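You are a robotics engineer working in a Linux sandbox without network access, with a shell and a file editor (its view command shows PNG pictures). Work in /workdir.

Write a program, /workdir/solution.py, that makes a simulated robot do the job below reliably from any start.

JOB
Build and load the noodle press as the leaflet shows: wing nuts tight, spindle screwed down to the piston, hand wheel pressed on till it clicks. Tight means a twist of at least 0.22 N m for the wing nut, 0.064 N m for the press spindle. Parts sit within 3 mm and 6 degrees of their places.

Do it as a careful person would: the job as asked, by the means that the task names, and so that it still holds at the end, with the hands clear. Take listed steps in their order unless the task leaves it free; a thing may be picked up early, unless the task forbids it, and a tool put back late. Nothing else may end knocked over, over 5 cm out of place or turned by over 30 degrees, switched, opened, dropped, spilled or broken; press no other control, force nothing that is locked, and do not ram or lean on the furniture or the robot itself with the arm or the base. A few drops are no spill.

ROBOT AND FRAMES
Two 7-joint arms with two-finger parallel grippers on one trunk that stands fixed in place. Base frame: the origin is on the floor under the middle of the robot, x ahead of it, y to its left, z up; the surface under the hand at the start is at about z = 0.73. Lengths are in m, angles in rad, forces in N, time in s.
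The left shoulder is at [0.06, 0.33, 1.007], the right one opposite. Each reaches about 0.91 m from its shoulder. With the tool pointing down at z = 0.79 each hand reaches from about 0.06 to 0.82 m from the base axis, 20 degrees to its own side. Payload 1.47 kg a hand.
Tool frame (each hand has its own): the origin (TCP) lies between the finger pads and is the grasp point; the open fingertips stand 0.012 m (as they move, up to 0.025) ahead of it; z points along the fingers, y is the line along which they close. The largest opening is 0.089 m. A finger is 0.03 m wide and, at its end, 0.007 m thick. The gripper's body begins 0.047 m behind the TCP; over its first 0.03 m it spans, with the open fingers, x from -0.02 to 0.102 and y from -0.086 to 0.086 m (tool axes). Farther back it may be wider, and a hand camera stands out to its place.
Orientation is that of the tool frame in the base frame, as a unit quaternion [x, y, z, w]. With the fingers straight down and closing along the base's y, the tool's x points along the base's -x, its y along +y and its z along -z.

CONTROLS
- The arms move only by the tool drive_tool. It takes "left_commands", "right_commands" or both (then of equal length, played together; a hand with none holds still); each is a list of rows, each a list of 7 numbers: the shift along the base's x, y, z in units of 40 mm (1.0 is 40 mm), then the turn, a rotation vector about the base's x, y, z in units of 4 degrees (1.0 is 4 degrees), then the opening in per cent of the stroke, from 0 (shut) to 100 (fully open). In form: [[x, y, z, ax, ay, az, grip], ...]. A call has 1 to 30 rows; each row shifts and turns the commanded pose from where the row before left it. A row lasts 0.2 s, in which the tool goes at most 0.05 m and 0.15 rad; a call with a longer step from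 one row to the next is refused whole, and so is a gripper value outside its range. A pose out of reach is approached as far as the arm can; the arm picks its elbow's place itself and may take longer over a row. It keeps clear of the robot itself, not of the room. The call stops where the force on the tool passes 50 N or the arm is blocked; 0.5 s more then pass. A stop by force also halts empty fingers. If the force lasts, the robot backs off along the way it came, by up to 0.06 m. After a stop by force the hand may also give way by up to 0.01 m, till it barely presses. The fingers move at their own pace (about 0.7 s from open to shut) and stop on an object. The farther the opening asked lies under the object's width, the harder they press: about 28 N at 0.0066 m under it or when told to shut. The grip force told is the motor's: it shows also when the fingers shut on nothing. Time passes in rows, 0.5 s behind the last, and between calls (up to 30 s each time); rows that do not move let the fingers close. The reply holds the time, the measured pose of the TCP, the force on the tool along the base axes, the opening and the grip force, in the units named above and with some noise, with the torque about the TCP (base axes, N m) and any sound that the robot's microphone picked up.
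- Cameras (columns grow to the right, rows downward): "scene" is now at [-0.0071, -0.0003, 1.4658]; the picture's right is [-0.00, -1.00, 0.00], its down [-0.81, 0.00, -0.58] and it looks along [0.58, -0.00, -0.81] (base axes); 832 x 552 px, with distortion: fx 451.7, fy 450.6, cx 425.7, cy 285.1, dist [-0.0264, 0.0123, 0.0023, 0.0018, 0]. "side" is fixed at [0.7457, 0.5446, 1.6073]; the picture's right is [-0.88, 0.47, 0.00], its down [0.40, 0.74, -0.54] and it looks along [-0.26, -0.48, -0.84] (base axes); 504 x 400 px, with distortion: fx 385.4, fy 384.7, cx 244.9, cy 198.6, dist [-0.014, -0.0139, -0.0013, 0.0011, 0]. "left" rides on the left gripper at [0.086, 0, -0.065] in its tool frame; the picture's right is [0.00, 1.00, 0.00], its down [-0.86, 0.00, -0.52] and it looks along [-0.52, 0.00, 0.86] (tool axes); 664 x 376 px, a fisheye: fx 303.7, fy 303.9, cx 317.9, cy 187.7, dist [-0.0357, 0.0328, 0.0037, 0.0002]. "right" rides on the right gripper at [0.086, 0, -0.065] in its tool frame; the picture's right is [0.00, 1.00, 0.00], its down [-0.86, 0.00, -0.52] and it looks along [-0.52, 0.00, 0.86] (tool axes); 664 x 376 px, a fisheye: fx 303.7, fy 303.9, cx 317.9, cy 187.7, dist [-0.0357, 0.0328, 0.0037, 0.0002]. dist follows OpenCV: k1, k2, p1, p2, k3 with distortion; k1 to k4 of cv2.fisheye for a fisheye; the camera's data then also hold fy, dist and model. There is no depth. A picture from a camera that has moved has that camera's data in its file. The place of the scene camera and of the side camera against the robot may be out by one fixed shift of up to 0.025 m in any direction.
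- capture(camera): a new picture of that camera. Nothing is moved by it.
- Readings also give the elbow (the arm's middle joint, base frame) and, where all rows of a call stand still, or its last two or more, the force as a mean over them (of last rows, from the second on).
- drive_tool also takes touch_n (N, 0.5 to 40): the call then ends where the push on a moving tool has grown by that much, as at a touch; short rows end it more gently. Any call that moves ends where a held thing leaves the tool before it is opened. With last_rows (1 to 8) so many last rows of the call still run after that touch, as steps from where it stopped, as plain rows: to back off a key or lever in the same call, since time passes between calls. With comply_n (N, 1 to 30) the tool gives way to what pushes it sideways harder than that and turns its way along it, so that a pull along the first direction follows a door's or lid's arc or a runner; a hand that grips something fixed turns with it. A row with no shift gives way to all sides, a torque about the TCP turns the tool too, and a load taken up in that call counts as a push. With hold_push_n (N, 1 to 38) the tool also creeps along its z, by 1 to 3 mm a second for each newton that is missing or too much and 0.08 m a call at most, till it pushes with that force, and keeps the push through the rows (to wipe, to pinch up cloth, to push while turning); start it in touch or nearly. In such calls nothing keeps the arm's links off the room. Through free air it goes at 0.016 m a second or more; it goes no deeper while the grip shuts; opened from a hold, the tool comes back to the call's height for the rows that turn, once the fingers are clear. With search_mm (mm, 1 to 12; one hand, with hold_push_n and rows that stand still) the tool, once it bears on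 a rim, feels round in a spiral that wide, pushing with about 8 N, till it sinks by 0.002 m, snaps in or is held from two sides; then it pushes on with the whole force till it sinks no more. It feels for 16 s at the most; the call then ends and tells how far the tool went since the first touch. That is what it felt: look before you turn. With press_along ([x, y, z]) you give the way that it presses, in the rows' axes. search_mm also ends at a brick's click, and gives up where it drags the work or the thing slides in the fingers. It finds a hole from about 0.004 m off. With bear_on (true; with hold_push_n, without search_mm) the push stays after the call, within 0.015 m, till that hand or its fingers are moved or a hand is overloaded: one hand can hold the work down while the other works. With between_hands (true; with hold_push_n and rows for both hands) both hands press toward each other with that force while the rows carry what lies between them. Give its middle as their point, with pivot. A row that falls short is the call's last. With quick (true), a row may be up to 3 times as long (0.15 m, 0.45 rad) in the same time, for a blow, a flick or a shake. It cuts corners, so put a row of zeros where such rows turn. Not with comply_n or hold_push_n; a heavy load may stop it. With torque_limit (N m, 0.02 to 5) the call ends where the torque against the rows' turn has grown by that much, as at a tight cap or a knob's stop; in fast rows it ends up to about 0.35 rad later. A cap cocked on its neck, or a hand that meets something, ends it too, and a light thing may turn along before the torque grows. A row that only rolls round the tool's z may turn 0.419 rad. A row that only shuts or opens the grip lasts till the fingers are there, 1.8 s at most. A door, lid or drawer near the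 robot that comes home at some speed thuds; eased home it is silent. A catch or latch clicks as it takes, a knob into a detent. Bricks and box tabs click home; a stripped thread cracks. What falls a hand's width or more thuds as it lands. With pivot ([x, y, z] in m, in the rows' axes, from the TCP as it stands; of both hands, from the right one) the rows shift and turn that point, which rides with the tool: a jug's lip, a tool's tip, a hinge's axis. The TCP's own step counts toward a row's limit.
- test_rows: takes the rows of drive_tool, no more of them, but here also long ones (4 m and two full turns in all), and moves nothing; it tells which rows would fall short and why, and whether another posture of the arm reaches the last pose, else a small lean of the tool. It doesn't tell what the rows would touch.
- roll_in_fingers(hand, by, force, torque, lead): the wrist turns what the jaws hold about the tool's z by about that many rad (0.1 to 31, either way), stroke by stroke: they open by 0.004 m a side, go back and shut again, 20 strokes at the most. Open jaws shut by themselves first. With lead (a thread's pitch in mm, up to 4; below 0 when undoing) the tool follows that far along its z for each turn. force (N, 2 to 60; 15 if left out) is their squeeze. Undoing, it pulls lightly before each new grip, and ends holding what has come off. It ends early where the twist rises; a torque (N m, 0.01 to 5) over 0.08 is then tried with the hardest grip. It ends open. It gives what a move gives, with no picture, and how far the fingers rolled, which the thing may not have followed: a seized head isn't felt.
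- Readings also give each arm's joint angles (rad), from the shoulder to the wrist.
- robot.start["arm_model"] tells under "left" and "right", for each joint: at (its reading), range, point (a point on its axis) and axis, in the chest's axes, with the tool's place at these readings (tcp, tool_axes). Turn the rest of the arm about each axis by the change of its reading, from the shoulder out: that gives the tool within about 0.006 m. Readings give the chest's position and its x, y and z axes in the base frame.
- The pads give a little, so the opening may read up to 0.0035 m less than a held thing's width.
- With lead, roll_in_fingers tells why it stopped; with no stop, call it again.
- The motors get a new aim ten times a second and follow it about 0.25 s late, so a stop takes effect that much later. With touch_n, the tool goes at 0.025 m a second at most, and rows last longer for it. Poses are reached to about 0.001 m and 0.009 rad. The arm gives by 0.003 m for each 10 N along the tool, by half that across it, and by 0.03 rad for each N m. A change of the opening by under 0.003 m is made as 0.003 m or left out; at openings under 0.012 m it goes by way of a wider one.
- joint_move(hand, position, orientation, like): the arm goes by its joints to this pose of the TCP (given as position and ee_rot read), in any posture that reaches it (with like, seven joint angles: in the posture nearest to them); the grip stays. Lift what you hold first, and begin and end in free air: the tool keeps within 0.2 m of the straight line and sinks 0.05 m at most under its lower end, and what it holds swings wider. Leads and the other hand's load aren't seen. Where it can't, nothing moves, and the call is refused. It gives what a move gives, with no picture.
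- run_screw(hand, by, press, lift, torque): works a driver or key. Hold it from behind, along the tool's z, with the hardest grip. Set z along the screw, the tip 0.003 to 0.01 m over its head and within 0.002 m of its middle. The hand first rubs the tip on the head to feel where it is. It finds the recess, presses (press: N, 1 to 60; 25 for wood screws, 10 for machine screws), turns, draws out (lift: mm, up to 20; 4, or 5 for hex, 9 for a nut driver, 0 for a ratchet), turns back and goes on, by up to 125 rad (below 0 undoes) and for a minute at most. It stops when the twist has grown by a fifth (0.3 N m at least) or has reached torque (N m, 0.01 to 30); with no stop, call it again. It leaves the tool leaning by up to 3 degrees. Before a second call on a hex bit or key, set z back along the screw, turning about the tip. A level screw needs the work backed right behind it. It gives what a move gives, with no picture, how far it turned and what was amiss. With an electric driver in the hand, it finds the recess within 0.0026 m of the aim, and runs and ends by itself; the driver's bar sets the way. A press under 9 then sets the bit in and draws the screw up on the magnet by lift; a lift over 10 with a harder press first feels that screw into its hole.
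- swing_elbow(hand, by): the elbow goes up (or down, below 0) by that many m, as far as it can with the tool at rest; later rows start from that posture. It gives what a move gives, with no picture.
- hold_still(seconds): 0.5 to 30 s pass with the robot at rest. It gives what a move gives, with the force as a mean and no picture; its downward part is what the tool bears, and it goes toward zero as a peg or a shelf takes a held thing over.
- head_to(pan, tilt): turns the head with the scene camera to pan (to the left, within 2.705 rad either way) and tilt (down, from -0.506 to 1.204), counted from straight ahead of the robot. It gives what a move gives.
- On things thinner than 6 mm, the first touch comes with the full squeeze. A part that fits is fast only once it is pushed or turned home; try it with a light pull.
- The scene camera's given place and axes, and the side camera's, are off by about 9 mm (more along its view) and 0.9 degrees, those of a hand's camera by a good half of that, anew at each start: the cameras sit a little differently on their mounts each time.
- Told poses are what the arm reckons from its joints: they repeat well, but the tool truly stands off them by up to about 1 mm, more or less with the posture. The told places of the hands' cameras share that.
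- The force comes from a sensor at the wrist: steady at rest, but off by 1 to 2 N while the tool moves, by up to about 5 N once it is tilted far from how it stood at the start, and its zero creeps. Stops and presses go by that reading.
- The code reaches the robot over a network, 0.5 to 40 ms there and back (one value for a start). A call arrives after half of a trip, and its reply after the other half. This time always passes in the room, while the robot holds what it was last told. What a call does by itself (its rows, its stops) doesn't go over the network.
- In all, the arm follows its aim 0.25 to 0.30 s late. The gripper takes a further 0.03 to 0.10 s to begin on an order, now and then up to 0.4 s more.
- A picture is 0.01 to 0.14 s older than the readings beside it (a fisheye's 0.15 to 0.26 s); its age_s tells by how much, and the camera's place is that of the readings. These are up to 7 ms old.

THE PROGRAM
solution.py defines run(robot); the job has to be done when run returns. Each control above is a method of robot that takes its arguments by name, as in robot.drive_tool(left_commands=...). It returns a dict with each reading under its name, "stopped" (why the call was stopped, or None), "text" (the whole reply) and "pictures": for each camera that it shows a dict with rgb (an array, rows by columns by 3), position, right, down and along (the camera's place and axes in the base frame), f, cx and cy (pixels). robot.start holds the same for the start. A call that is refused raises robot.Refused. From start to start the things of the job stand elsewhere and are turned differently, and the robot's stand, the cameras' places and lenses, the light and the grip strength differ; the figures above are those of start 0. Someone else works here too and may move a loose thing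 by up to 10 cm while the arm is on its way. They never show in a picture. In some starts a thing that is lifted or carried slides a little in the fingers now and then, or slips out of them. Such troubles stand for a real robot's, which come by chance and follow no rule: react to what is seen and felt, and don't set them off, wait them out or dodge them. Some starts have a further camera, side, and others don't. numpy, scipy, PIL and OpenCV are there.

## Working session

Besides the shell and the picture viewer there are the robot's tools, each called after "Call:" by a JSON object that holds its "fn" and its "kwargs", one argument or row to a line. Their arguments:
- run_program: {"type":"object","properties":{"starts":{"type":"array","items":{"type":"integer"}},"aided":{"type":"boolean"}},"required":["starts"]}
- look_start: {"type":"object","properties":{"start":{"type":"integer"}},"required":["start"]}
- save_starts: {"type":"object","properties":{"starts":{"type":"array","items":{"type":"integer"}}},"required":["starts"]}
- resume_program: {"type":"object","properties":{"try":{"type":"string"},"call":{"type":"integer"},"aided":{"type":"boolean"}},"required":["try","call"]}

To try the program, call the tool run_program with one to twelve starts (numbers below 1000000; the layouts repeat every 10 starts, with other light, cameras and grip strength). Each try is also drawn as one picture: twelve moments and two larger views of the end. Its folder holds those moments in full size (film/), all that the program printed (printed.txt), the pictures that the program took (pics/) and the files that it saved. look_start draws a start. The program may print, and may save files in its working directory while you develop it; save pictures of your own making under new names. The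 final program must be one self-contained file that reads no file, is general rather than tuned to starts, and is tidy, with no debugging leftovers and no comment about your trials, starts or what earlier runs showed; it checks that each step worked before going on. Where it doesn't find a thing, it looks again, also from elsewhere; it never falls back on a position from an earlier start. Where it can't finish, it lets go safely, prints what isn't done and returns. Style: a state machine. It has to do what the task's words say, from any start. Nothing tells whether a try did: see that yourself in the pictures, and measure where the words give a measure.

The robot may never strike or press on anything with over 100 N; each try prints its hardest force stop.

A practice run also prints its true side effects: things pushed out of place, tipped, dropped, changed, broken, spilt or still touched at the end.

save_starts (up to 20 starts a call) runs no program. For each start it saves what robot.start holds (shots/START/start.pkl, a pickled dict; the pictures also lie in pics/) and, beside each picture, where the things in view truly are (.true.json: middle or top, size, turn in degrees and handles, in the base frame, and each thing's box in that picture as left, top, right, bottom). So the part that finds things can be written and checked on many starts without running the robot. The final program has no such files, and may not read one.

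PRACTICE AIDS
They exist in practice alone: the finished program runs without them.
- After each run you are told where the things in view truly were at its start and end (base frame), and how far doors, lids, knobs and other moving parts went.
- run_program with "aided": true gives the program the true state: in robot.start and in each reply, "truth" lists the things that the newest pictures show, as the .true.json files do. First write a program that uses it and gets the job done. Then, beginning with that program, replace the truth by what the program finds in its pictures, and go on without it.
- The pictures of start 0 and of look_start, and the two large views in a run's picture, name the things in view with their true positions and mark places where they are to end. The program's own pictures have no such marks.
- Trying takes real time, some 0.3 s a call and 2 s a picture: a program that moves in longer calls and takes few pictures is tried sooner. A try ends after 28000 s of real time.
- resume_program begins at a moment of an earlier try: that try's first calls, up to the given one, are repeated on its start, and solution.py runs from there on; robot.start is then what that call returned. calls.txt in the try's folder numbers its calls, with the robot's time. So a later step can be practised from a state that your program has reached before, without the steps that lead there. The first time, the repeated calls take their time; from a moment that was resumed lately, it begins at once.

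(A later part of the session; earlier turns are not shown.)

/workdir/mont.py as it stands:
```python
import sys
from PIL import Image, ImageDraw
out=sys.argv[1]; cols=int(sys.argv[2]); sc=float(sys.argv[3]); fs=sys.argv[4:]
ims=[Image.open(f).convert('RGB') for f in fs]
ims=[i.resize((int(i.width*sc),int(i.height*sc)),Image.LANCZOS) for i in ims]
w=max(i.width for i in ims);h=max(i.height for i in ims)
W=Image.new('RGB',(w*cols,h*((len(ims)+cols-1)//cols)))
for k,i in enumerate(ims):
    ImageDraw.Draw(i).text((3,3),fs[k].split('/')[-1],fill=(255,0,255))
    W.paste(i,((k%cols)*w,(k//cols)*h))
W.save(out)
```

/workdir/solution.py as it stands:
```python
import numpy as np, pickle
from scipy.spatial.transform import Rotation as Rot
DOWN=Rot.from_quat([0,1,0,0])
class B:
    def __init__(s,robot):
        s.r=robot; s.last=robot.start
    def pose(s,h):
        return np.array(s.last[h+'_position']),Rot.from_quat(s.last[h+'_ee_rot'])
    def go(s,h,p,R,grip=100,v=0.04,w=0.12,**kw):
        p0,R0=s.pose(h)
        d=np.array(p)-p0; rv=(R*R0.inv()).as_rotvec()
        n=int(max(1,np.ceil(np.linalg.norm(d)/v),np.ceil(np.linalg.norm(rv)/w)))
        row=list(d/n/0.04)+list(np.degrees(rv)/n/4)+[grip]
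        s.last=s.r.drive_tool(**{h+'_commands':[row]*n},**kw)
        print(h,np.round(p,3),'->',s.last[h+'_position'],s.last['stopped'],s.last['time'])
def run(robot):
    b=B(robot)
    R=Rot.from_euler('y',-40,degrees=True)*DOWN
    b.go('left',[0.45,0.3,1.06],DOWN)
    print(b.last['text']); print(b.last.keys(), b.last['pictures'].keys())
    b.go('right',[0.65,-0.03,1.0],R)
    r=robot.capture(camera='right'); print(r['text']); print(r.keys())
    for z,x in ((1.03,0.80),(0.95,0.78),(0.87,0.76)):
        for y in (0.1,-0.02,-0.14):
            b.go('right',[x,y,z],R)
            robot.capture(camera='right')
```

View /workdir/tmp/a.png

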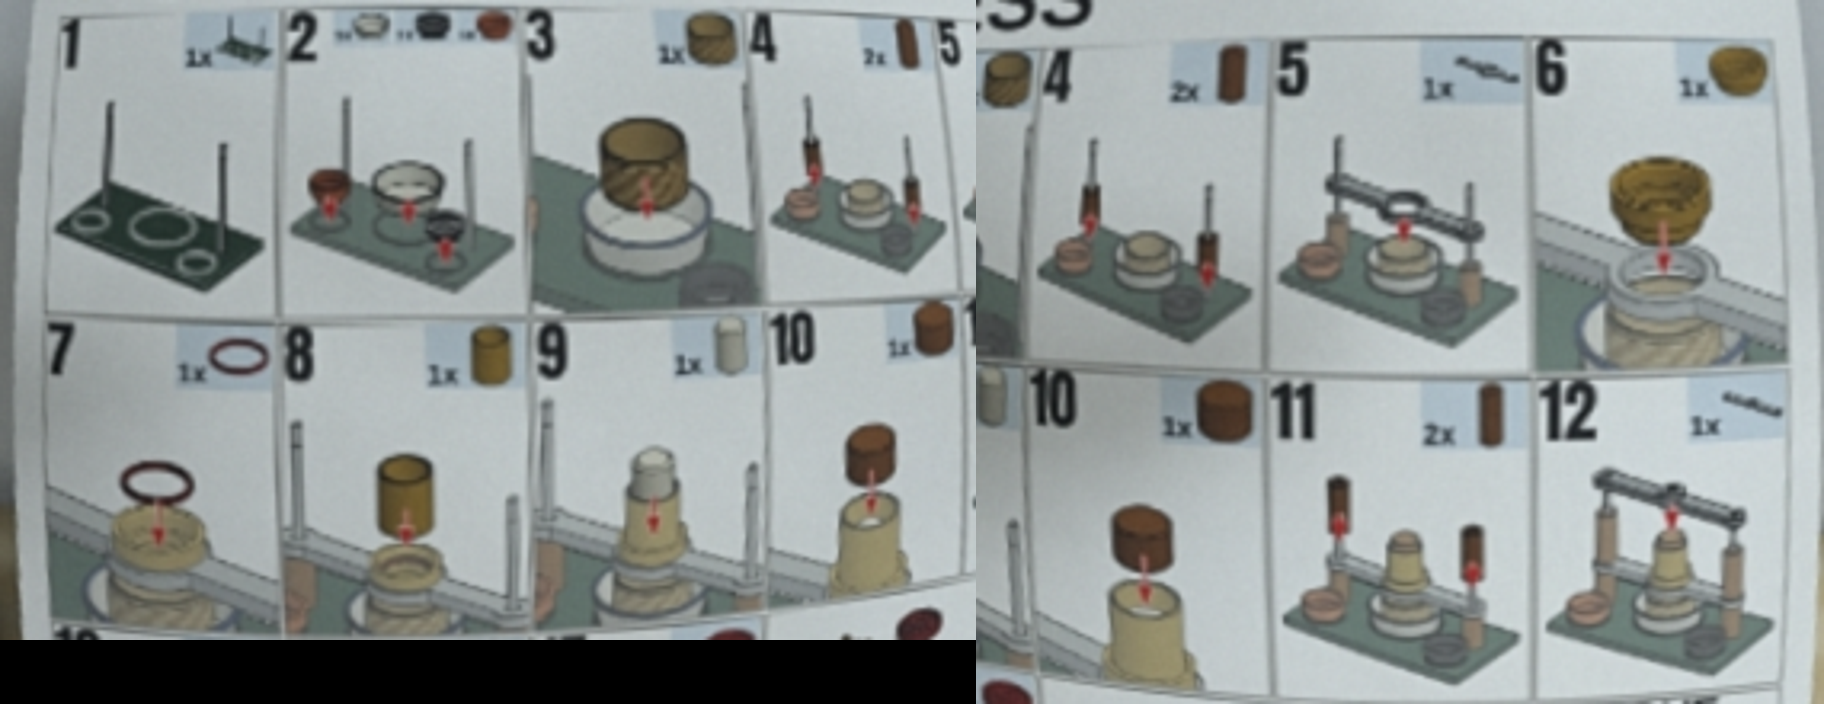

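View /workdir/tmp/b.png

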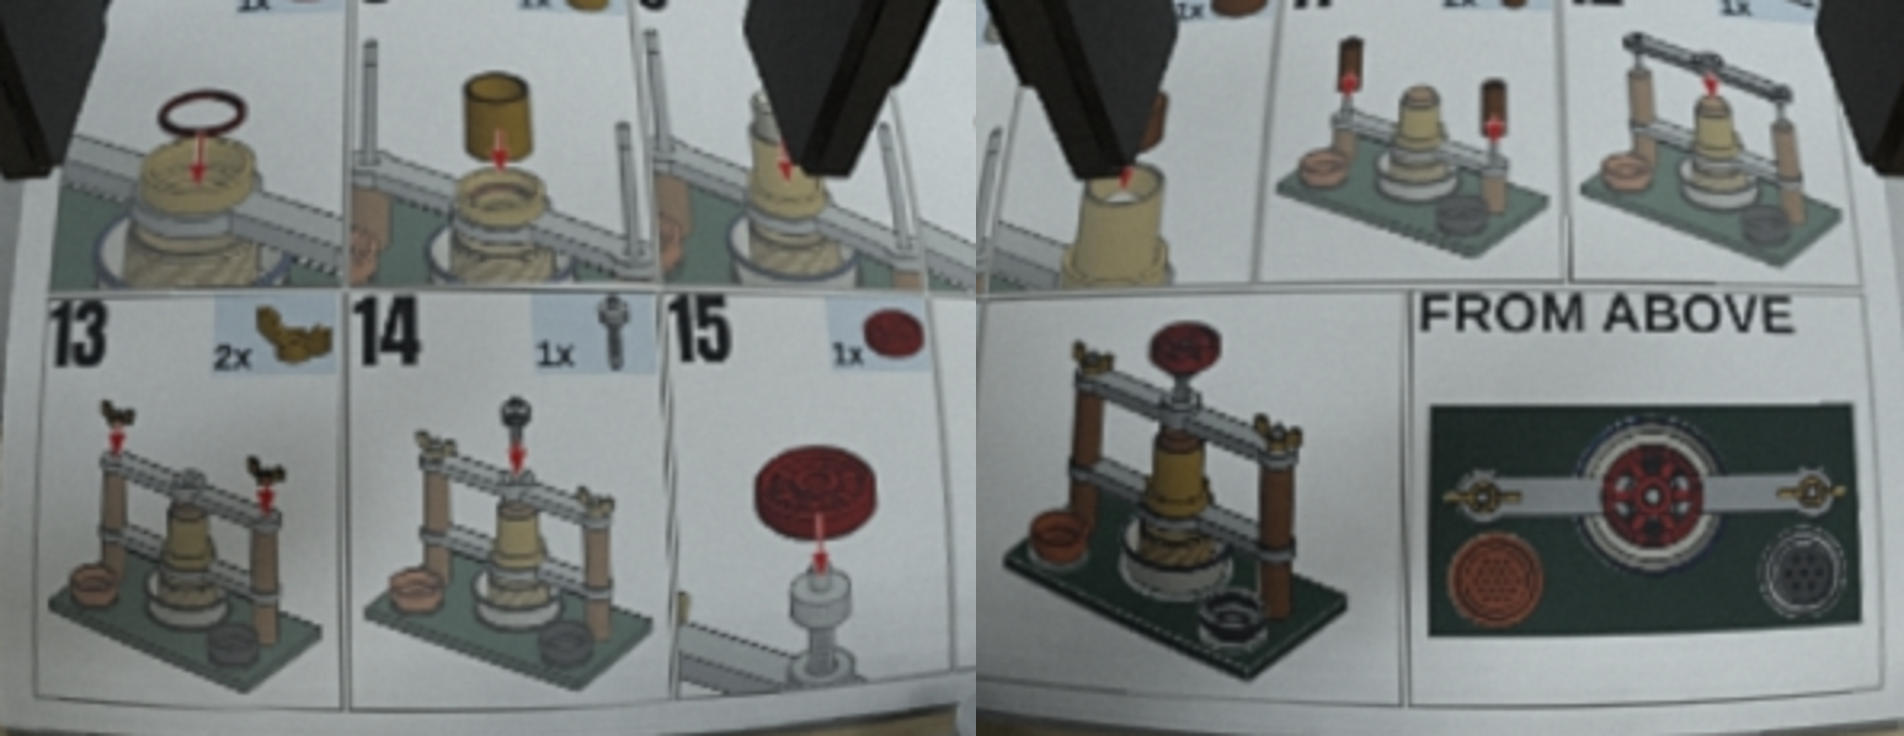

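```bash
cd /workdir; cat > cam.py <<'EOF'
import numpy as np, cv2, json
from PIL import Image
def load(png):
    c=json.load(open(png.replace('.png','.json')))
    for k in ('position','right','down','along','dist'): c[k]=np.array(c[k],float)
    c['rgb']=np.array(Image.open(png).convert('RGB')); return c
def proj(c,P):
    P=np.asarray(P,float); d=P-c['position']
    x=d@c['right'];y=d@c['down'];z=d@c['along']; k=c['dist']
    if c['model']=='fisheye':
        r=np.hypot(x,y)+1e-12; t=np.arctan2(r,z); t2=t*t
        s=t*(1+t2*(k[0]+t2*(k[1]+t2*(k[2]+t2*k[3]))))/r
        u,v=x*s,y*s
    else:
        x=x/z;y=y/z;r2=x*x+y*y;s=1+r2*(k[0]+r2*(k[1]+r2*k[4]))
        u=x*s+2*k[2]*x*y+k[3]*(r2+2*x*x);v=y*s+k[2]*(r2+2*y*y)+2*k[3]*x*y
    return np.stack([u*c['f']+c['cx'],v*c['fy']+c['cy']],-1)
def warp(c,P):
    uv=proj(c,P).astype(np.float32)
    return cv2.remap(c['rgb'],uv[...,0],uv[...,1],cv2.INTER_CUBIC)
def top(c,x0,x1,y0,y1,z,res):
    X,Y=np.meshgrid(np.arange(x1,x0,-res),np.arange(y1,y0,-res),indexing='ij')
    return warp(c,np.stack([X,Y,np.full_like(X,z)],-1))
EOF
python3 -c "
from cam import *
ims=[]
for i in range(20):
    c=load(f'shots/{i}/pics/000_scene.png')
    y0=-0.02 if i%10!=8 else -0.12
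    S,Y=np.meshgrid(np.arange(0.34,-0.02,-0.0012),np.arange(0.25,-0.25,-0.0012)+y0,indexing='ij')
    ims.append(warp(c,np.stack([0.79+S*0.5,Y,0.73+S*0.866],-1)))
Image.fromarray(np.vstack([np.hstack(ims[k*5:k*5+5]) for k in range(4)])).save('tmp/a.png')
"
```

```text
(no output)
```

View /workdir/tmp/a.png

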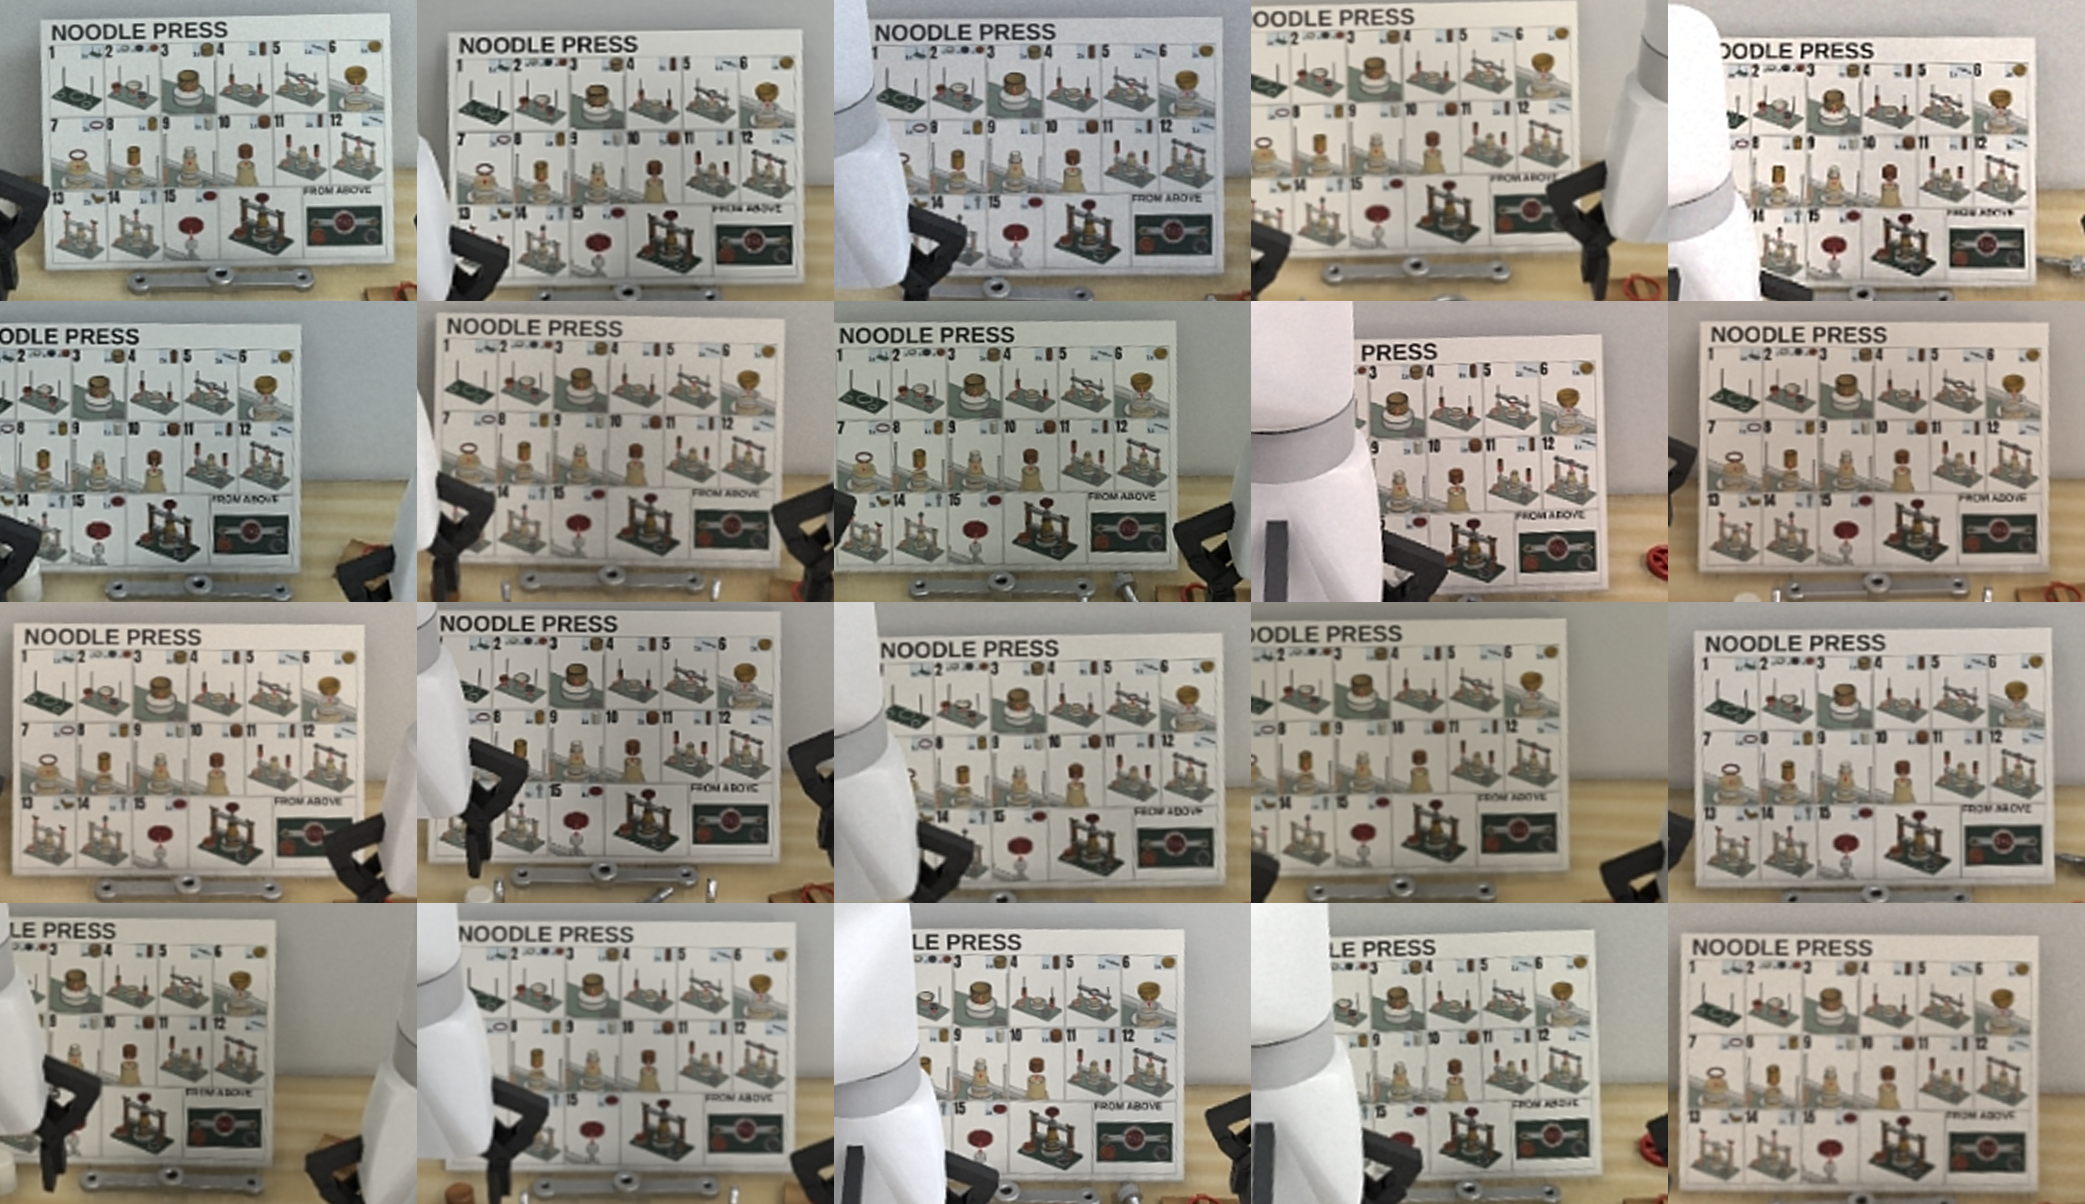

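View /workdir/runs/002_start0/film.png

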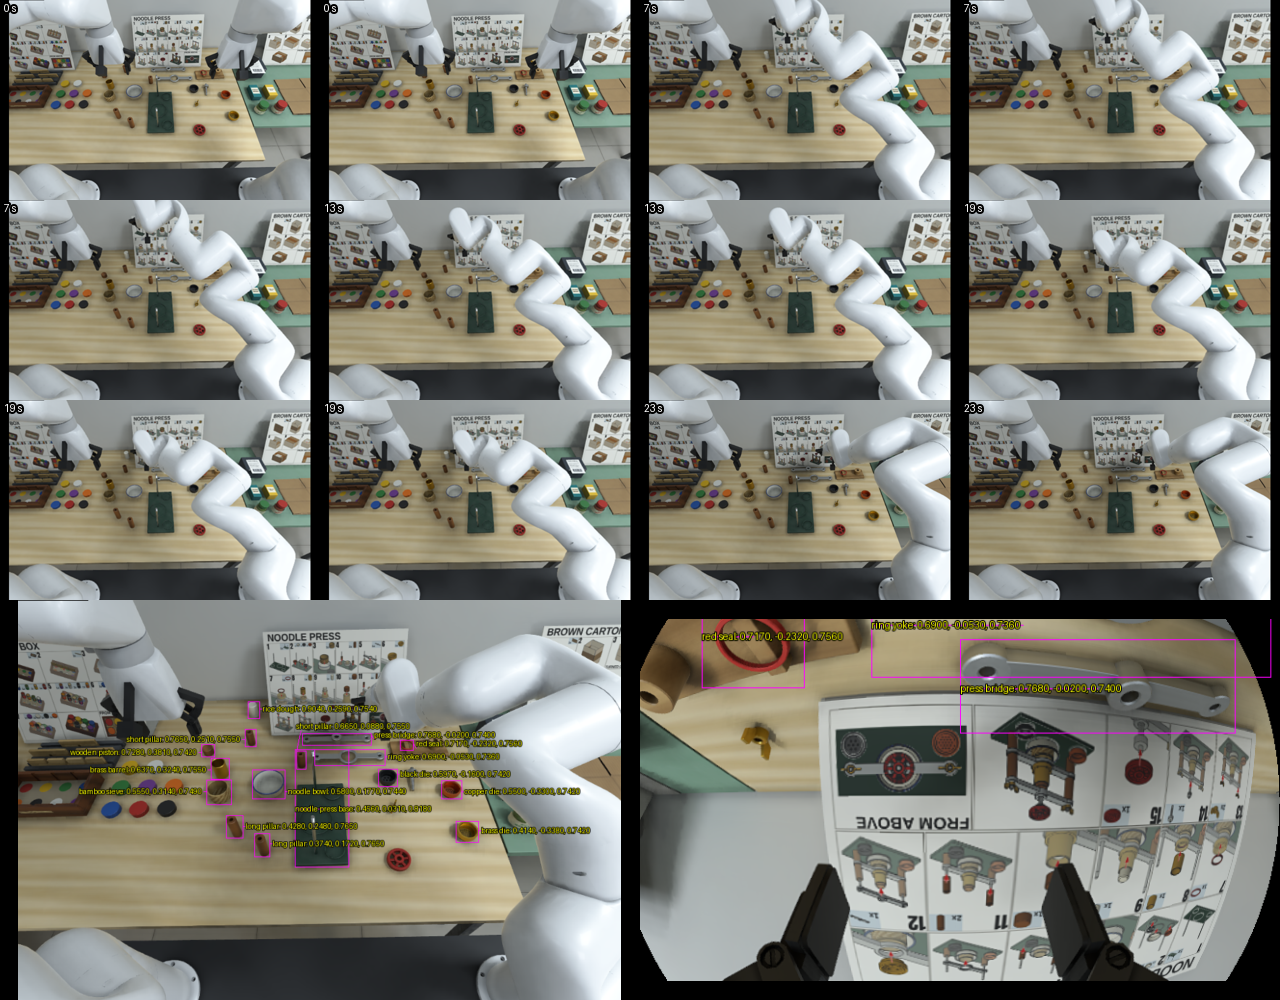

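```bash
cd /workdir
cat > dev.py <<'EOF'
import numpy as np, pickle, time
from scipy.spatial.transform import Rotation as Rot
def orient(psi,lean=0.0):
    # psi: heading of tool x (deg); lean>0: body leans toward the camera side
    return Rot.from_euler('z',psi,degrees=True)*Rot.from_euler('y',lean,degrees=True)*Rot.from_euler('x',180,degrees=True)
class B:
    def __init__(s,robot):
        s.r=robot; s.last=robot.start; s.pics=[]; s.grip={'left':100,'right':100}
        s.psi={}
        for h in ('left','right'):
            p,R=s.pose(h); y=R.as_matrix()[:,1]; a=np.degrees(np.arctan2(y[1],y[0]))+90
            sg=1 if h=='left' else -1
            az=np.degrees(np.arctan2(p[1]-0.33*sg,p[0]-0.06))
            want=az+sg*np.degrees(s.last[h+'_joint angles'][6])
            s.psi[h]=a+360*np.round((want-a)/360)
    def pose(s,h):
        return np.array(s.last[h+'_position']),Rot.from_quat(s.last[h+'_ee_rot'])
    def rows(s,h,p,psi,lean,grip,v,w):
        p0,R0=s.pose(h); M=R0.as_matrix()
        lean0=np.degrees(np.arctan2(-M[2,0],-M[2,2]))
        d=np.array(p)-p0; ang=np.radians(np.hypot(psi-s.psi[h],lean-lean0))
        n=int(max(1,np.ceil(np.linalg.norm(d)/v),np.ceil(ang/w)))
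        rows=[];Rp=R0
        for i in range(1,n+1):
            R=orient(s.psi[h]+(psi-s.psi[h])*i/n,lean0+(lean-lean0)*i/n)
            rows.append(list(d/n/0.04)+list(np.degrees((R*Rp.inv()).as_rotvec())/4)+[grip]);Rp=R
        s.psi[h]=psi
        return rows
    def go(s,h,p,psi=None,lean=0,grip=None,v=0.04,w=0.12,settle=2,quiet=False,**kw):
        if psi is None: psi=s.psi[h]
        if grip is None: grip=s.grip[h]
        s.grip[h]=grip
        rows=s.rows(h,p,psi,lean,grip,v,w)+[[0]*6+[grip]]*settle
        for k in range(0,len(rows),30):
            s.last=s.r.drive_tool(**{h+'_commands':rows[k:k+30]},**kw)
            if s.last['stopped']: break
        if not quiet: s.show(h,p)
        return s.last
    def show(s,h,p=None):
        L=s.last
        print(h,None if p is None else np.round(p,4).tolist(),'->',L[h+'_position'],'F',L[h+'_contact_force'],'T',L[h+'_torque'],'w',L[h+'_width'],L[h+'_finger_force'],'q',L[h+'_joint angles'],L['stopped'],'t',L['time'],*[l for l in L['text'].split('\n') if ':' not in l or l.startswith('sound')])
    def cap(s,h,tag=''):
        r=s.r.capture(camera=h); c=dict(r['pictures'][h]); c['cam']=h; c['tag']=tag; c['truth']=r.get('truth')
        c['read']={k:v for k,v in s.last.items() if k not in('pictures','truth','text')}
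        s.pics.append(c); return c
    def save(s,name='pics.pkl'):
        pickle.dump(s.pics,open(name,'wb'))
EOF
cat > body.py <<'EOF'
def run(robot):
    b=B(robot); print(b.psi); t0=time.time()
    for h,sg in (('left',1),('right',-1)):
        b.go(h,[0.3,0.5*sg,1.1],-150*sg)
    b.cap('scene')
    for h,sg in (('left',1),('right',-1)):
        for p,psi,lean in (([0.40,0.22,0.98],-160,-10),([0.45,0.0,0.98],-160,-10),([0.68,0.02,1.0],-170,-10),([0.70,0.28,0.98],-150,-15),([0.62,0.15,0.98],-90,0),([0.68,0.25,0.98],0,-10),([0.5,0.22,0.98],0,-25),([0.55,0.32,0.98],80,0)):
            b.go(h,[p[0],p[1]*sg,p[2]],psi*sg,lean)
            b.last=robot.hold_still(seconds=0.5); b.show(h)
            b.cap(h)
        b.go(h,[0.3,0.5*sg,1.1],0)
    b.save(); print('real',time.time()-t0)
EOF
cat dev.py body.py > solution.py
```

```text
(no output)
```

Call:
{"fn": "run_program", "kwargs": {
  "starts": [0],
  "aided": true
}}

```text
start 0: the program crashed; ended at 18 s after 16 calls; force stops 0; side effects: none; picture: runs/003_start0/film.png
truly, at the start (base frame, m): noodle press base middle [0.456, 0.031, 0.818], turned 1.0 degrees; noodle bowl middle [0.58, 0.177, 0.744], turned -83.0 degrees; bamboo sieve middle [0.555, 0.314, 0.749], turned -61.0 degrees; short pillar middle [0.665, 0.088, 0.755], turned -99.0 degrees; long pillar middle [0.428, 0.248, 0.765], turned -55.0 degrees; short pillar middle [0.765, 0.251, 0.755], turned 142.0 degrees; long pillar middle [0.374, 0.172, 0.765], turned 70.0 degrees; ring yoke middle [0.69, -0.053, 0.736], turned -90.0 degrees; press bridge middle [0.768, -0.02, 0.74], turned -90.0 degrees; brass die middle [0.414, -0.338, 0.742], turned 101.0 degrees; copper die middle [0.55, -0.33, 0.742], turned 149.0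 degrees; black die middle [0.597, -0.16, 0.742], turned 90.0 degrees; red seal middle [0.717, -0.232, 0.756], turned -87.0 degrees; brass barrel middle [0.637, 0.324, 0.755], turned 178.0 degrees; rice dough middle [0.904, 0.259, 0.754], turned -66.0 degrees; wooden piston middle [0.728, 0.381, 0.742], turned 96.0 degrees
truly, at the end (base frame, m): noodle press base middle [0.456, 0.031, 0.818], turned 1.0 degrees; noodle bowl middle [0.58, 0.177, 0.744], turned -83.0 degrees; bamboo sieve middle [0.555, 0.314, 0.749], turned -61.0 degrees; short pillar middle [0.665, 0.088, 0.755], turned -99.0 degrees; long pillar middle [0.428, 0.248, 0.765], turned -55.0 degrees; short pillar middle [0.765, 0.251, 0.755], turned 142.0 degrees; long pillar middle [0.374, 0.172, 0.765], turned 70.0 degrees; ring yoke middle [0.69, -0.053, 0.736], turned -90.0 degrees; press bridge middle [0.768, -0.02, 0.74], turned -90.0 degrees; brass die middle [0.414, -0.338, 0.742], turned 101.0 degrees; copper die middle [0.55, -0.33, 0.742], turned 149.0 degrees; black die middle [0.597, -0.16, 0.742], turned 90.0 degrees; red seal middle [0.717, -0.232, 0.756], turned -87.0 degrees; brass barrel middle [0.637, 0.324, 0.755], turned 178.0 degrees; rice dough middle [0.904, 0.259, 0.754], turned -66.0 degrees; wooden piston middle [0.728, 0.381, 0.742], turned 96.0 degrees
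': np.float64(-179.8854085937622), 'right': np.float64(180.0)}
left [0.3, 0.5, 1.1] -> [0.2995, 0.5002, 1.0998] F [0.1, 0.0, -0.2] T [0.0, 0.0, -0.01] w 0.0889 0.0 q [0.297, -0.792, -0.557, 2.183, -0.389, 1.663, -2.773] None t 2.8
right [0.3, -0.5, 1.1] -> [0.2995, -0.5007, 1.1005] F [-0.3, -0.1, 0.0] T [0.03, -0.03, 0.0] w 0.0889 0.1 q [0.806, -1.091, -0.702, 2.136, -0.649, 1.899, -2.423] None t 5.3
left [0.4, 0.22, 0.98] -> [0.4001, 0.2198, 0.9796] F [0.3, -0.4, 0.2] T [0.05, 0.03, -0.02] w 0.0889 0.1 q [0.63, -0.288, -0.346, 2.264, 0.012, 1.288, -2.489] None t 8.1
left None -> [0.4002, 0.22, 0.9799] F [0.2, -0.2, 0.3] T [0.03, 0.02, -0.01] w 0.0889 0.0 q [0.63, -0.288, -0.346, 2.264, 0.012, 1.288, -2.489] None t 9.2
left [0.45, 0.0, 0.98] -> [0.4499, -0.0, 0.9798] F [0.0, -0.2, 0.2] T [0.04, 0.0, -0.02] w 0.0889 0.1 q [0.775, 0.204, -0.152, 1.742, 0.183, 1.3, -2.222] None t 11.3
left None -> [0.4499, -0.0001, 0.9801] F [0.1, -0.3, 0.2] T [0.05, 0.01, -0.01] w 0.0889 0.1 q [0.775, 0.204, -0.152, 1.74, 0.183, 1.3, -2.222] None t 12.3
left [0.68, 0.02, 1.0] -> [0.624, 0.0151, 0.9943] F [0.5, -0.2, -0.1] T [0.03, 0.07, -0.02] w 0.0889 0.0 q [0.489, 0.995, -0.105, 0.438, 0.199, 1.847, -2.461] None t 14.2
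left None -> [0.6237, 0.0162, 0.9947] F [0.4, -0.1, 0.1] T [0.01, 0.07, -0.01] w 0.0889 0.1 q [0.487, 0.991, -0.105, 0.443, 0.199, 1.845, -2.463] None t 15.2
left [0.7, 0.28, 0.98] -> [0.6825, 0.2245, 0.9834] F [0.0, 0.1, 0.6] T [0.0, -0.01, -0.01] w 0.0889 0.1 q [0.138, 0.972, -0.094, 0.506, 0.211, 1.868, -2.573] None t 16.9
left None -> [0.6825, 0.2244, 0.9825] F [0.2, -0.1, 0.1] T [0.03, 0.03, -0.01] w 0.0889 0.1 q [0.14, 0.972, -0.096, 0.508, 0.211, 1.868, -2.573] None t 18.0
Traceback (most recent call last):
  File "solution.py", line 55, in run
    b.go(h,[p[0],p[1]*sg,p[2]],psi*sg,lean)
    ~~~~^^^^^^^^^^^^^^^^^^^^^^^^^^^^^^^^^^^
  File "solution.py", line 35, in go
    s.last=s.r.drive_tool(**{h+'_commands':rows[k:k+30]},**kw)
           ~~~~~~~~~~~~~~^^^^^^^^^^^^^^^^^^^^^^^^^^^^^^^^^^^^^
Refused: row 1 steps farther than a row can; nothing moved
```

```bash
ls /workdir/runs/*
```

```text
/workdir/runs/002_start0:
calls.txt
film
film.png
pics
printed.txt
solution.py

/workdir/runs/003_start0:
calls.txt
film
film.png
pics
printed.txt
solution.py
```

```bash
cd /workdir; python3 - <<'EOF'
s=open('dev.py').read()
s=s.replace("""        lean0=np.degrees(np.arctan2(-M[2,0],-M[2,2]))
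""","""        lean0=np.degrees(np.arctan2(-M[2,0],-M[2,2]))
        a=np.degrees(np.arctan2(M[1,1],M[0,1]))+90; s.psi[h]=a+360*np.round((s.psi[h]-a)/360)
""")
open('dev.py','w').write(s)
EOF
cat > body.py <<'EOF'
def run(robot):
    b=B(robot); t0=time.time()
    for h,sg in (('left',1),('right',-1)):
        b.go(h,[0.3,0.5*sg,1.1],-150*sg)
    b.cap('scene')
    for h,sg in (('left',1),('right',-1)):
        for p,psi,lean in (([0.40,0.22,0.98],-160,-10),([0.45,0.0,0.98],-160,-10),([0.62,0.02,0.98],-170,0),([0.66,0.28,0.98],-150,0),([0.60,0.15,0.98],-90,0),([0.68,0.02,0.98],-20,-30),([0.72,0.28,0.98],0,-30),([0.42,0.22,0.98],0,-25),([0.55,0.32,0.98],80,0)):
            b.go(h,[p[0],p[1]*sg,p[2]],psi*sg,lean,settle=4)
            b.cap(h)
        b.go(h,[0.3,0.5*sg,1.1],0)
    b.save(); print('real',time.time()-t0)
EOF
cat dev.py body.py > solution.py
```

```text
(no output)
```

Call:
{"fn": "run_program", "kwargs": {
  "starts": [0],
  "aided": true
}}

```text
start 0: the program ran to its end; ended at 67 s after 41 calls; force stops 0; side effects: none; picture: runs/004_start0/film.png
truly, at the start (base frame, m): noodle press base middle [0.456, 0.031, 0.818], turned 1.0 degrees; noodle bowl middle [0.58, 0.177, 0.744], turned -83.0 degrees; bamboo sieve middle [0.555, 0.314, 0.749], turned -61.0 degrees; short pillar middle [0.665, 0.088, 0.755], turned -99.0 degrees; long pillar middle [0.428, 0.248, 0.765], turned -55.0 degrees; short pillar middle [0.765, 0.251, 0.755], turned 142.0 degrees; long pillar middle [0.374, 0.172, 0.765], turned 70.0 degrees; ring yoke middle [0.69, -0.053, 0.736], turned -90.0 degrees; press bridge middle [0.768, -0.02, 0.74], turned -90.0 degrees; brass die middle [0.414, -0.338, 0.742], turned 101.0 degrees; copper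 die middle [0.55, -0.33, 0.742], turned 149.0 degrees; black die middle [0.597, -0.16, 0.742], turned 90.0 degrees; red seal middle [0.717, -0.232, 0.756], turned -87.0 degrees; brass barrel middle [0.637, 0.324, 0.755], turned 178.0 degrees; rice dough middle [0.904, 0.259, 0.754], turned -66.0 degrees; wooden piston middle [0.728, 0.381, 0.742], turned 96.0 degrees
truly, at the end (base frame, m): noodle press base middle [0.456, 0.031, 0.818], turned 1.0 degrees; noodle bowl middle [0.58, 0.177, 0.744], turned -83.0 degrees; bamboo sieve middle [0.555, 0.314, 0.749], turned -61.0 degrees; short pillar middle [0.665, 0.088, 0.755], turned -99.0 degrees; long pillar middle [0.428, 0.248, 0.765], turned -55.0 degrees; short pillar middle [0.765, 0.251, 0.755], turned 142.0 degrees; long pillar middle [0.374, 0.172, 0.765], turned 70.0 degrees; ring yoke middle [0.69, -0.053, 0.736], turned -90.0 degrees; press bridge middle [0.768, -0.02, 0.74], turned -90.0 degrees; brass die middle [0.414, -0.338, 0.742], turned 101.0 degrees; copper die middle [0.55, -0.33, 0.742], turned 149.0 degrees; black die middle [0.597, -0.16, 0.742], turned 90.0 degrees; red seal middle [0.717, -0.232, 0.756], turned -87.0 degrees; brass barrel middle [0.637, 0.324, 0.755], turned 178.0 degrees; rice dough middle [0.904, 0.259, 0.754], turned -66.0 degrees; wooden piston middle [0.728, 0.381, 0.742], turned 96.0 degrees
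 0.1 q [0.983, 0.49, -0.602, 1.648, 0.358, 0.576, -0.087] None t 23.2
left [0.72, 0.28, 0.98] -> [0.7199, 0.2802, 0.9794] F [-0.8, 0.7, 0.0] T [-0.09, -0.1, -0.06] w 0.0889 0.1 q [0.75, 0.415, -0.749, 1.794, 0.438, 0.538, -0.201] None t 26.0
left [0.42, 0.22, 0.98] -> [0.42, 0.2203, 0.9801] F [-0.3, 0.9, -0.2] T [-0.11, -0.04, -0.06] w 0.0889 0.1 q [0.927, -0.709, -0.518, 2.665, -0.735, 0.827, 0.88] None t 29.0
left [0.55, 0.32, 0.98] -> [0.55, 0.3203, 0.9798] F [-0.2, 0.3, -0.2] T [-0.04, -0.02, -0.01] w 0.0889 0.1 q [0.74, 0.079, -0.744, 1.934, 0.063, 1.148, 1.372] None t 33.0
left [0.3, 0.5, 1.1] -> [0.3003, 0.5004, 1.1001] F [0.0, 0.1, -0.2] T [-0.02, 0.0, 0.0] w 0.0889 0.1 q [0.663, -0.99, -0.682, 2.154, -0.578, 1.813, 0.089] None t 36.4
right [0.4, -0.22, 0.98] -> [0.3997, -0.22, 0.9802] F [0.1, -0.2, 0.3] T [0.03, 0.0, 0.0] w 0.0889 0.1 q [1.384, -0.531, -0.967, 2.253, -0.309, 1.342, -2.189] None t 39.5
right [0.45, -0.0, 0.98] -> [0.4505, 0.0006, 0.9797] F [-0.1, -0.2, 0.1] T [0.03, -0.02, -0.01] w 0.0889 0.0 q [1.55, 0.377, -1.073, 1.721, 0.464, 1.382, -2.426] None t 42.1
right [0.62, -0.02, 0.98] -> [0.6202, -0.0203, 0.9801] F [0.1, -0.1, 0.0] T [0.02, 0.01, -0.01] w 0.0889 0.0 q [1.0, 0.794, -0.901, 1.096, 0.597, 1.504, -2.74] None t 44.5
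right [0.66, -0.28, 0.98] -> [0.6599, -0.2802, 0.9806] F [-0.1, 0.2, 0.2] T [-0.03, -0.01, -0.01] w 0.0889 0.1 q [0.778, 0.681, -1.035, 1.37, 0.576, 1.408, -2.861] None t 47.3
right [0.6, -0.15, 0.98] -> [0.6, -0.1496, 0.9796] F [-0.1, -0.1, 0.0] T [0.03, -0.01, -0.01] w 0.0889 0.1 q [1.25, 0.714, -1.309, 1.548, 0.698, 1.412, -1.682] None t 50.5
right [0.68, -0.02, 0.98] -> [0.68, -0.0194, 0.9797] F [-0.3, -0.3, 0.4] T [0.05, 0.01, 0.02] w 0.0889 0.0 q [1.408, 0.941, -1.365, 1.567, 1.171, 0.93, -0.482] None t 54.3
right [0.72, -0.28, 0.98] -> [0.72, -0.28, 0.9795] F [0.2, 0.2, -0.1] T [-0.03, 0.03, -0.02] w 0.0889 0.0 q [1.136, 0.909, -1.438, 1.714, 1.208, 0.925, -0.59] None t 57.0
right [0.42, -0.22, 0.98] -> [0.4205, -0.2201, 0.9805] F [0.0, -0.1, -0.1] T [0.02, 0.01, 0.01] w 0.0889 0.1 q [2.321, 1.197, -2.18, 2.618, 1.054, 1.119, -0.44] None t 60.0
right [0.55, -0.32, 0.98] -> [0.5499, -0.3203, 0.9802] F [0.0, 0.2, 0.0] T [-0.04, 0.0, -0.01] w 0.0889 0.1 q [1.281, 0.962, -1.77, 1.859, 0.934, 1.562, 0.754] None t 64.0
right [0.3, -0.5, 1.1] -> [0.3003, -0.5007, 1.1002] F [0.1, 0.1, 0.1] T [-0.02, 0.02, -0.01] w 0.0889 0.1 q [1.737, 0.74, -2.644, 2.187, 0.326, 1.627, -1.009] None t 67.4
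real 134.9344460964203
```

```bash
cd /workdir; ls runs/004*; python3 mont.py tmp/a.png 3 1 $(ls runs/004*/pics/*_left.png | tail -n +2); python3 mont.py tmp/b.png 3 1 $(ls runs/004*/pics/*_right.png | tail -n +2)
```

```text
calls.txt
film
film.png
pics
pics.pkl
printed.txt
solution.py
```

View /workdir/tmp/b.png

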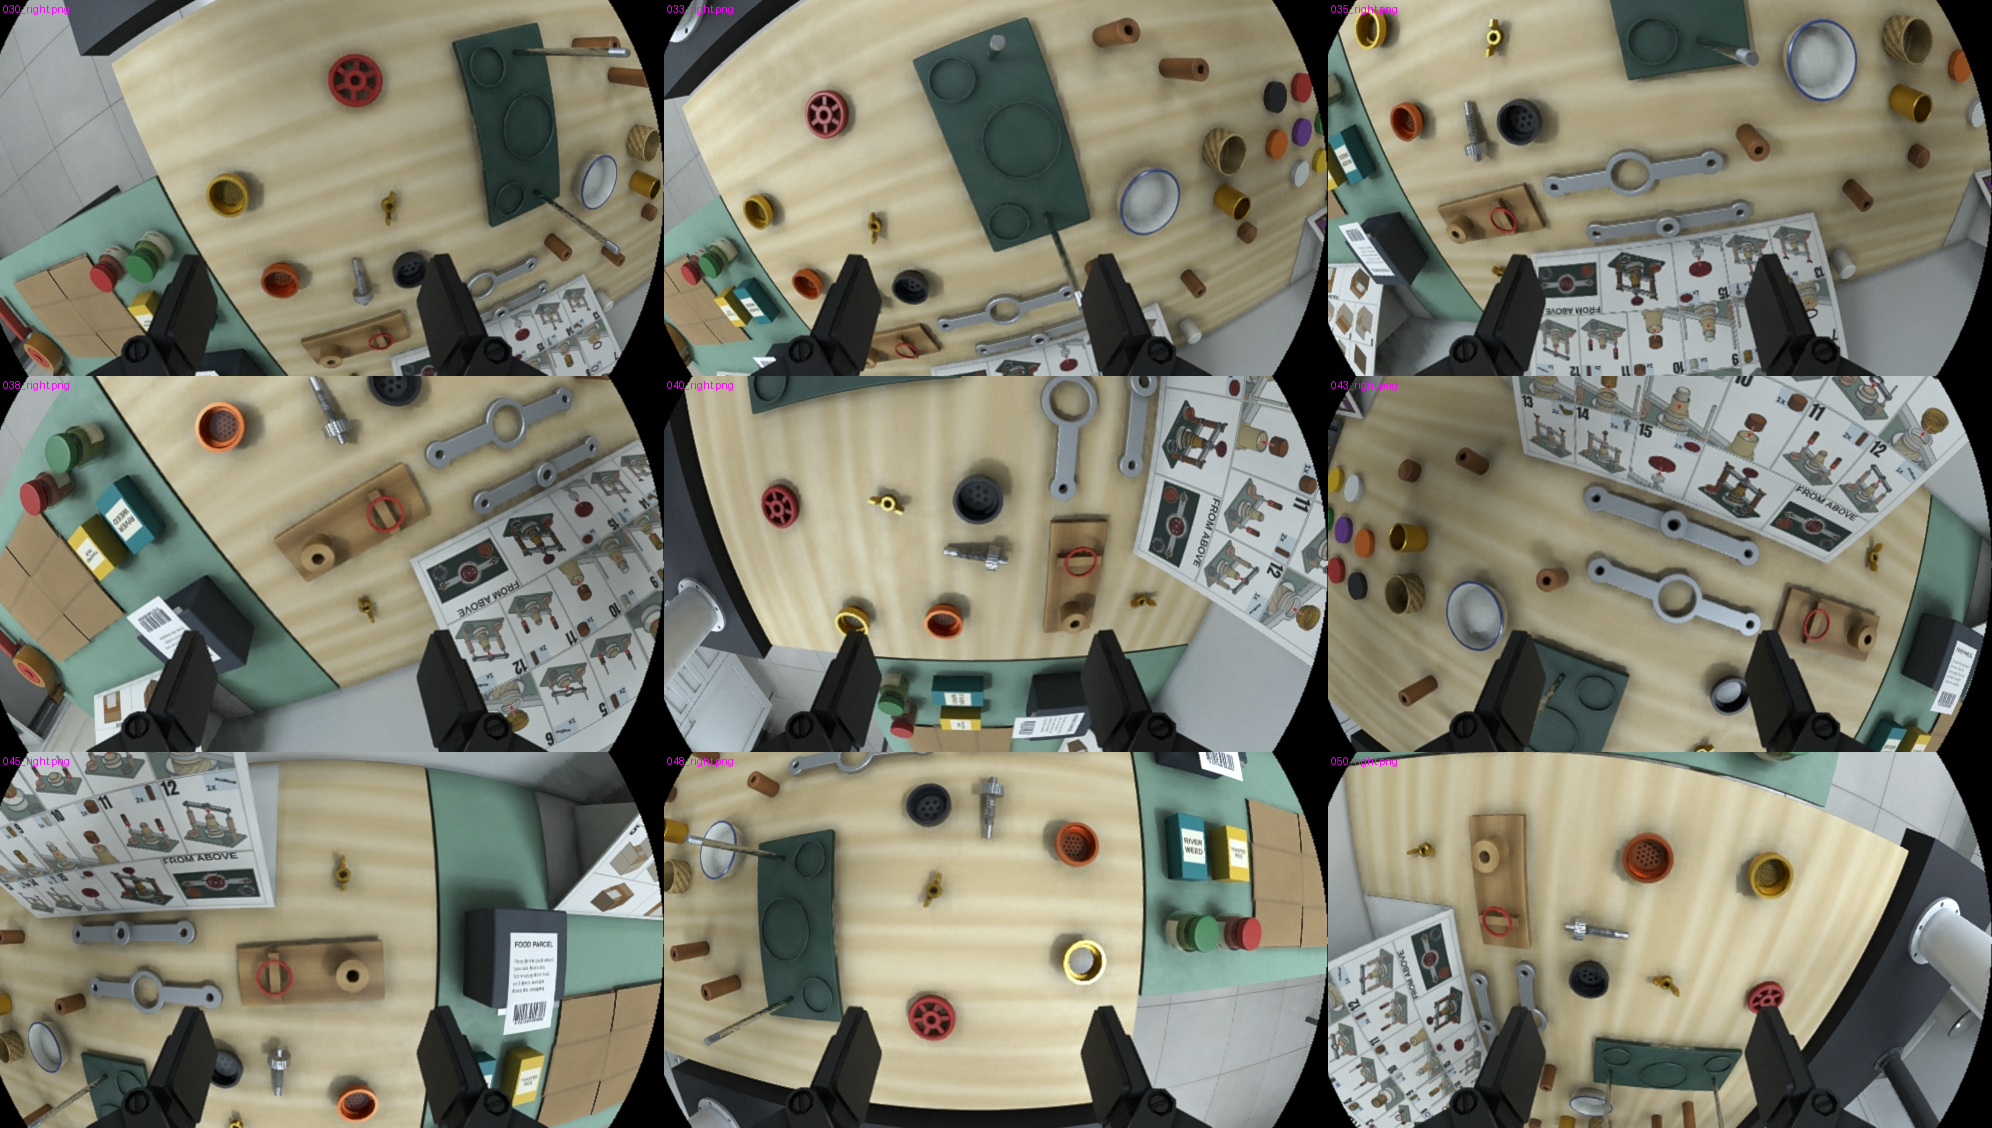

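```bash
cd /workdir; python3 - <<'EOF'
s=open('dev.py').read()
s=s.replace("""        r=s.r.capture(camera=h); c=""","""        t=time.time(); r=s.r.capture(camera=h); s.tcap=getattr(s,'tcap',0)+time.time()-t; c=""")
open('dev.py','w').write(s)
EOF
sed -i "s/b.save(); print('real',time.time()-t0)/b.save(); print('real',time.time()-t0,'cap',b.tcap,time.ctime())/; s/settle=4)/settle=4,quiet=True)/" body.py
cat dev.py body.py > solution.py
```

```text
(no output)
```

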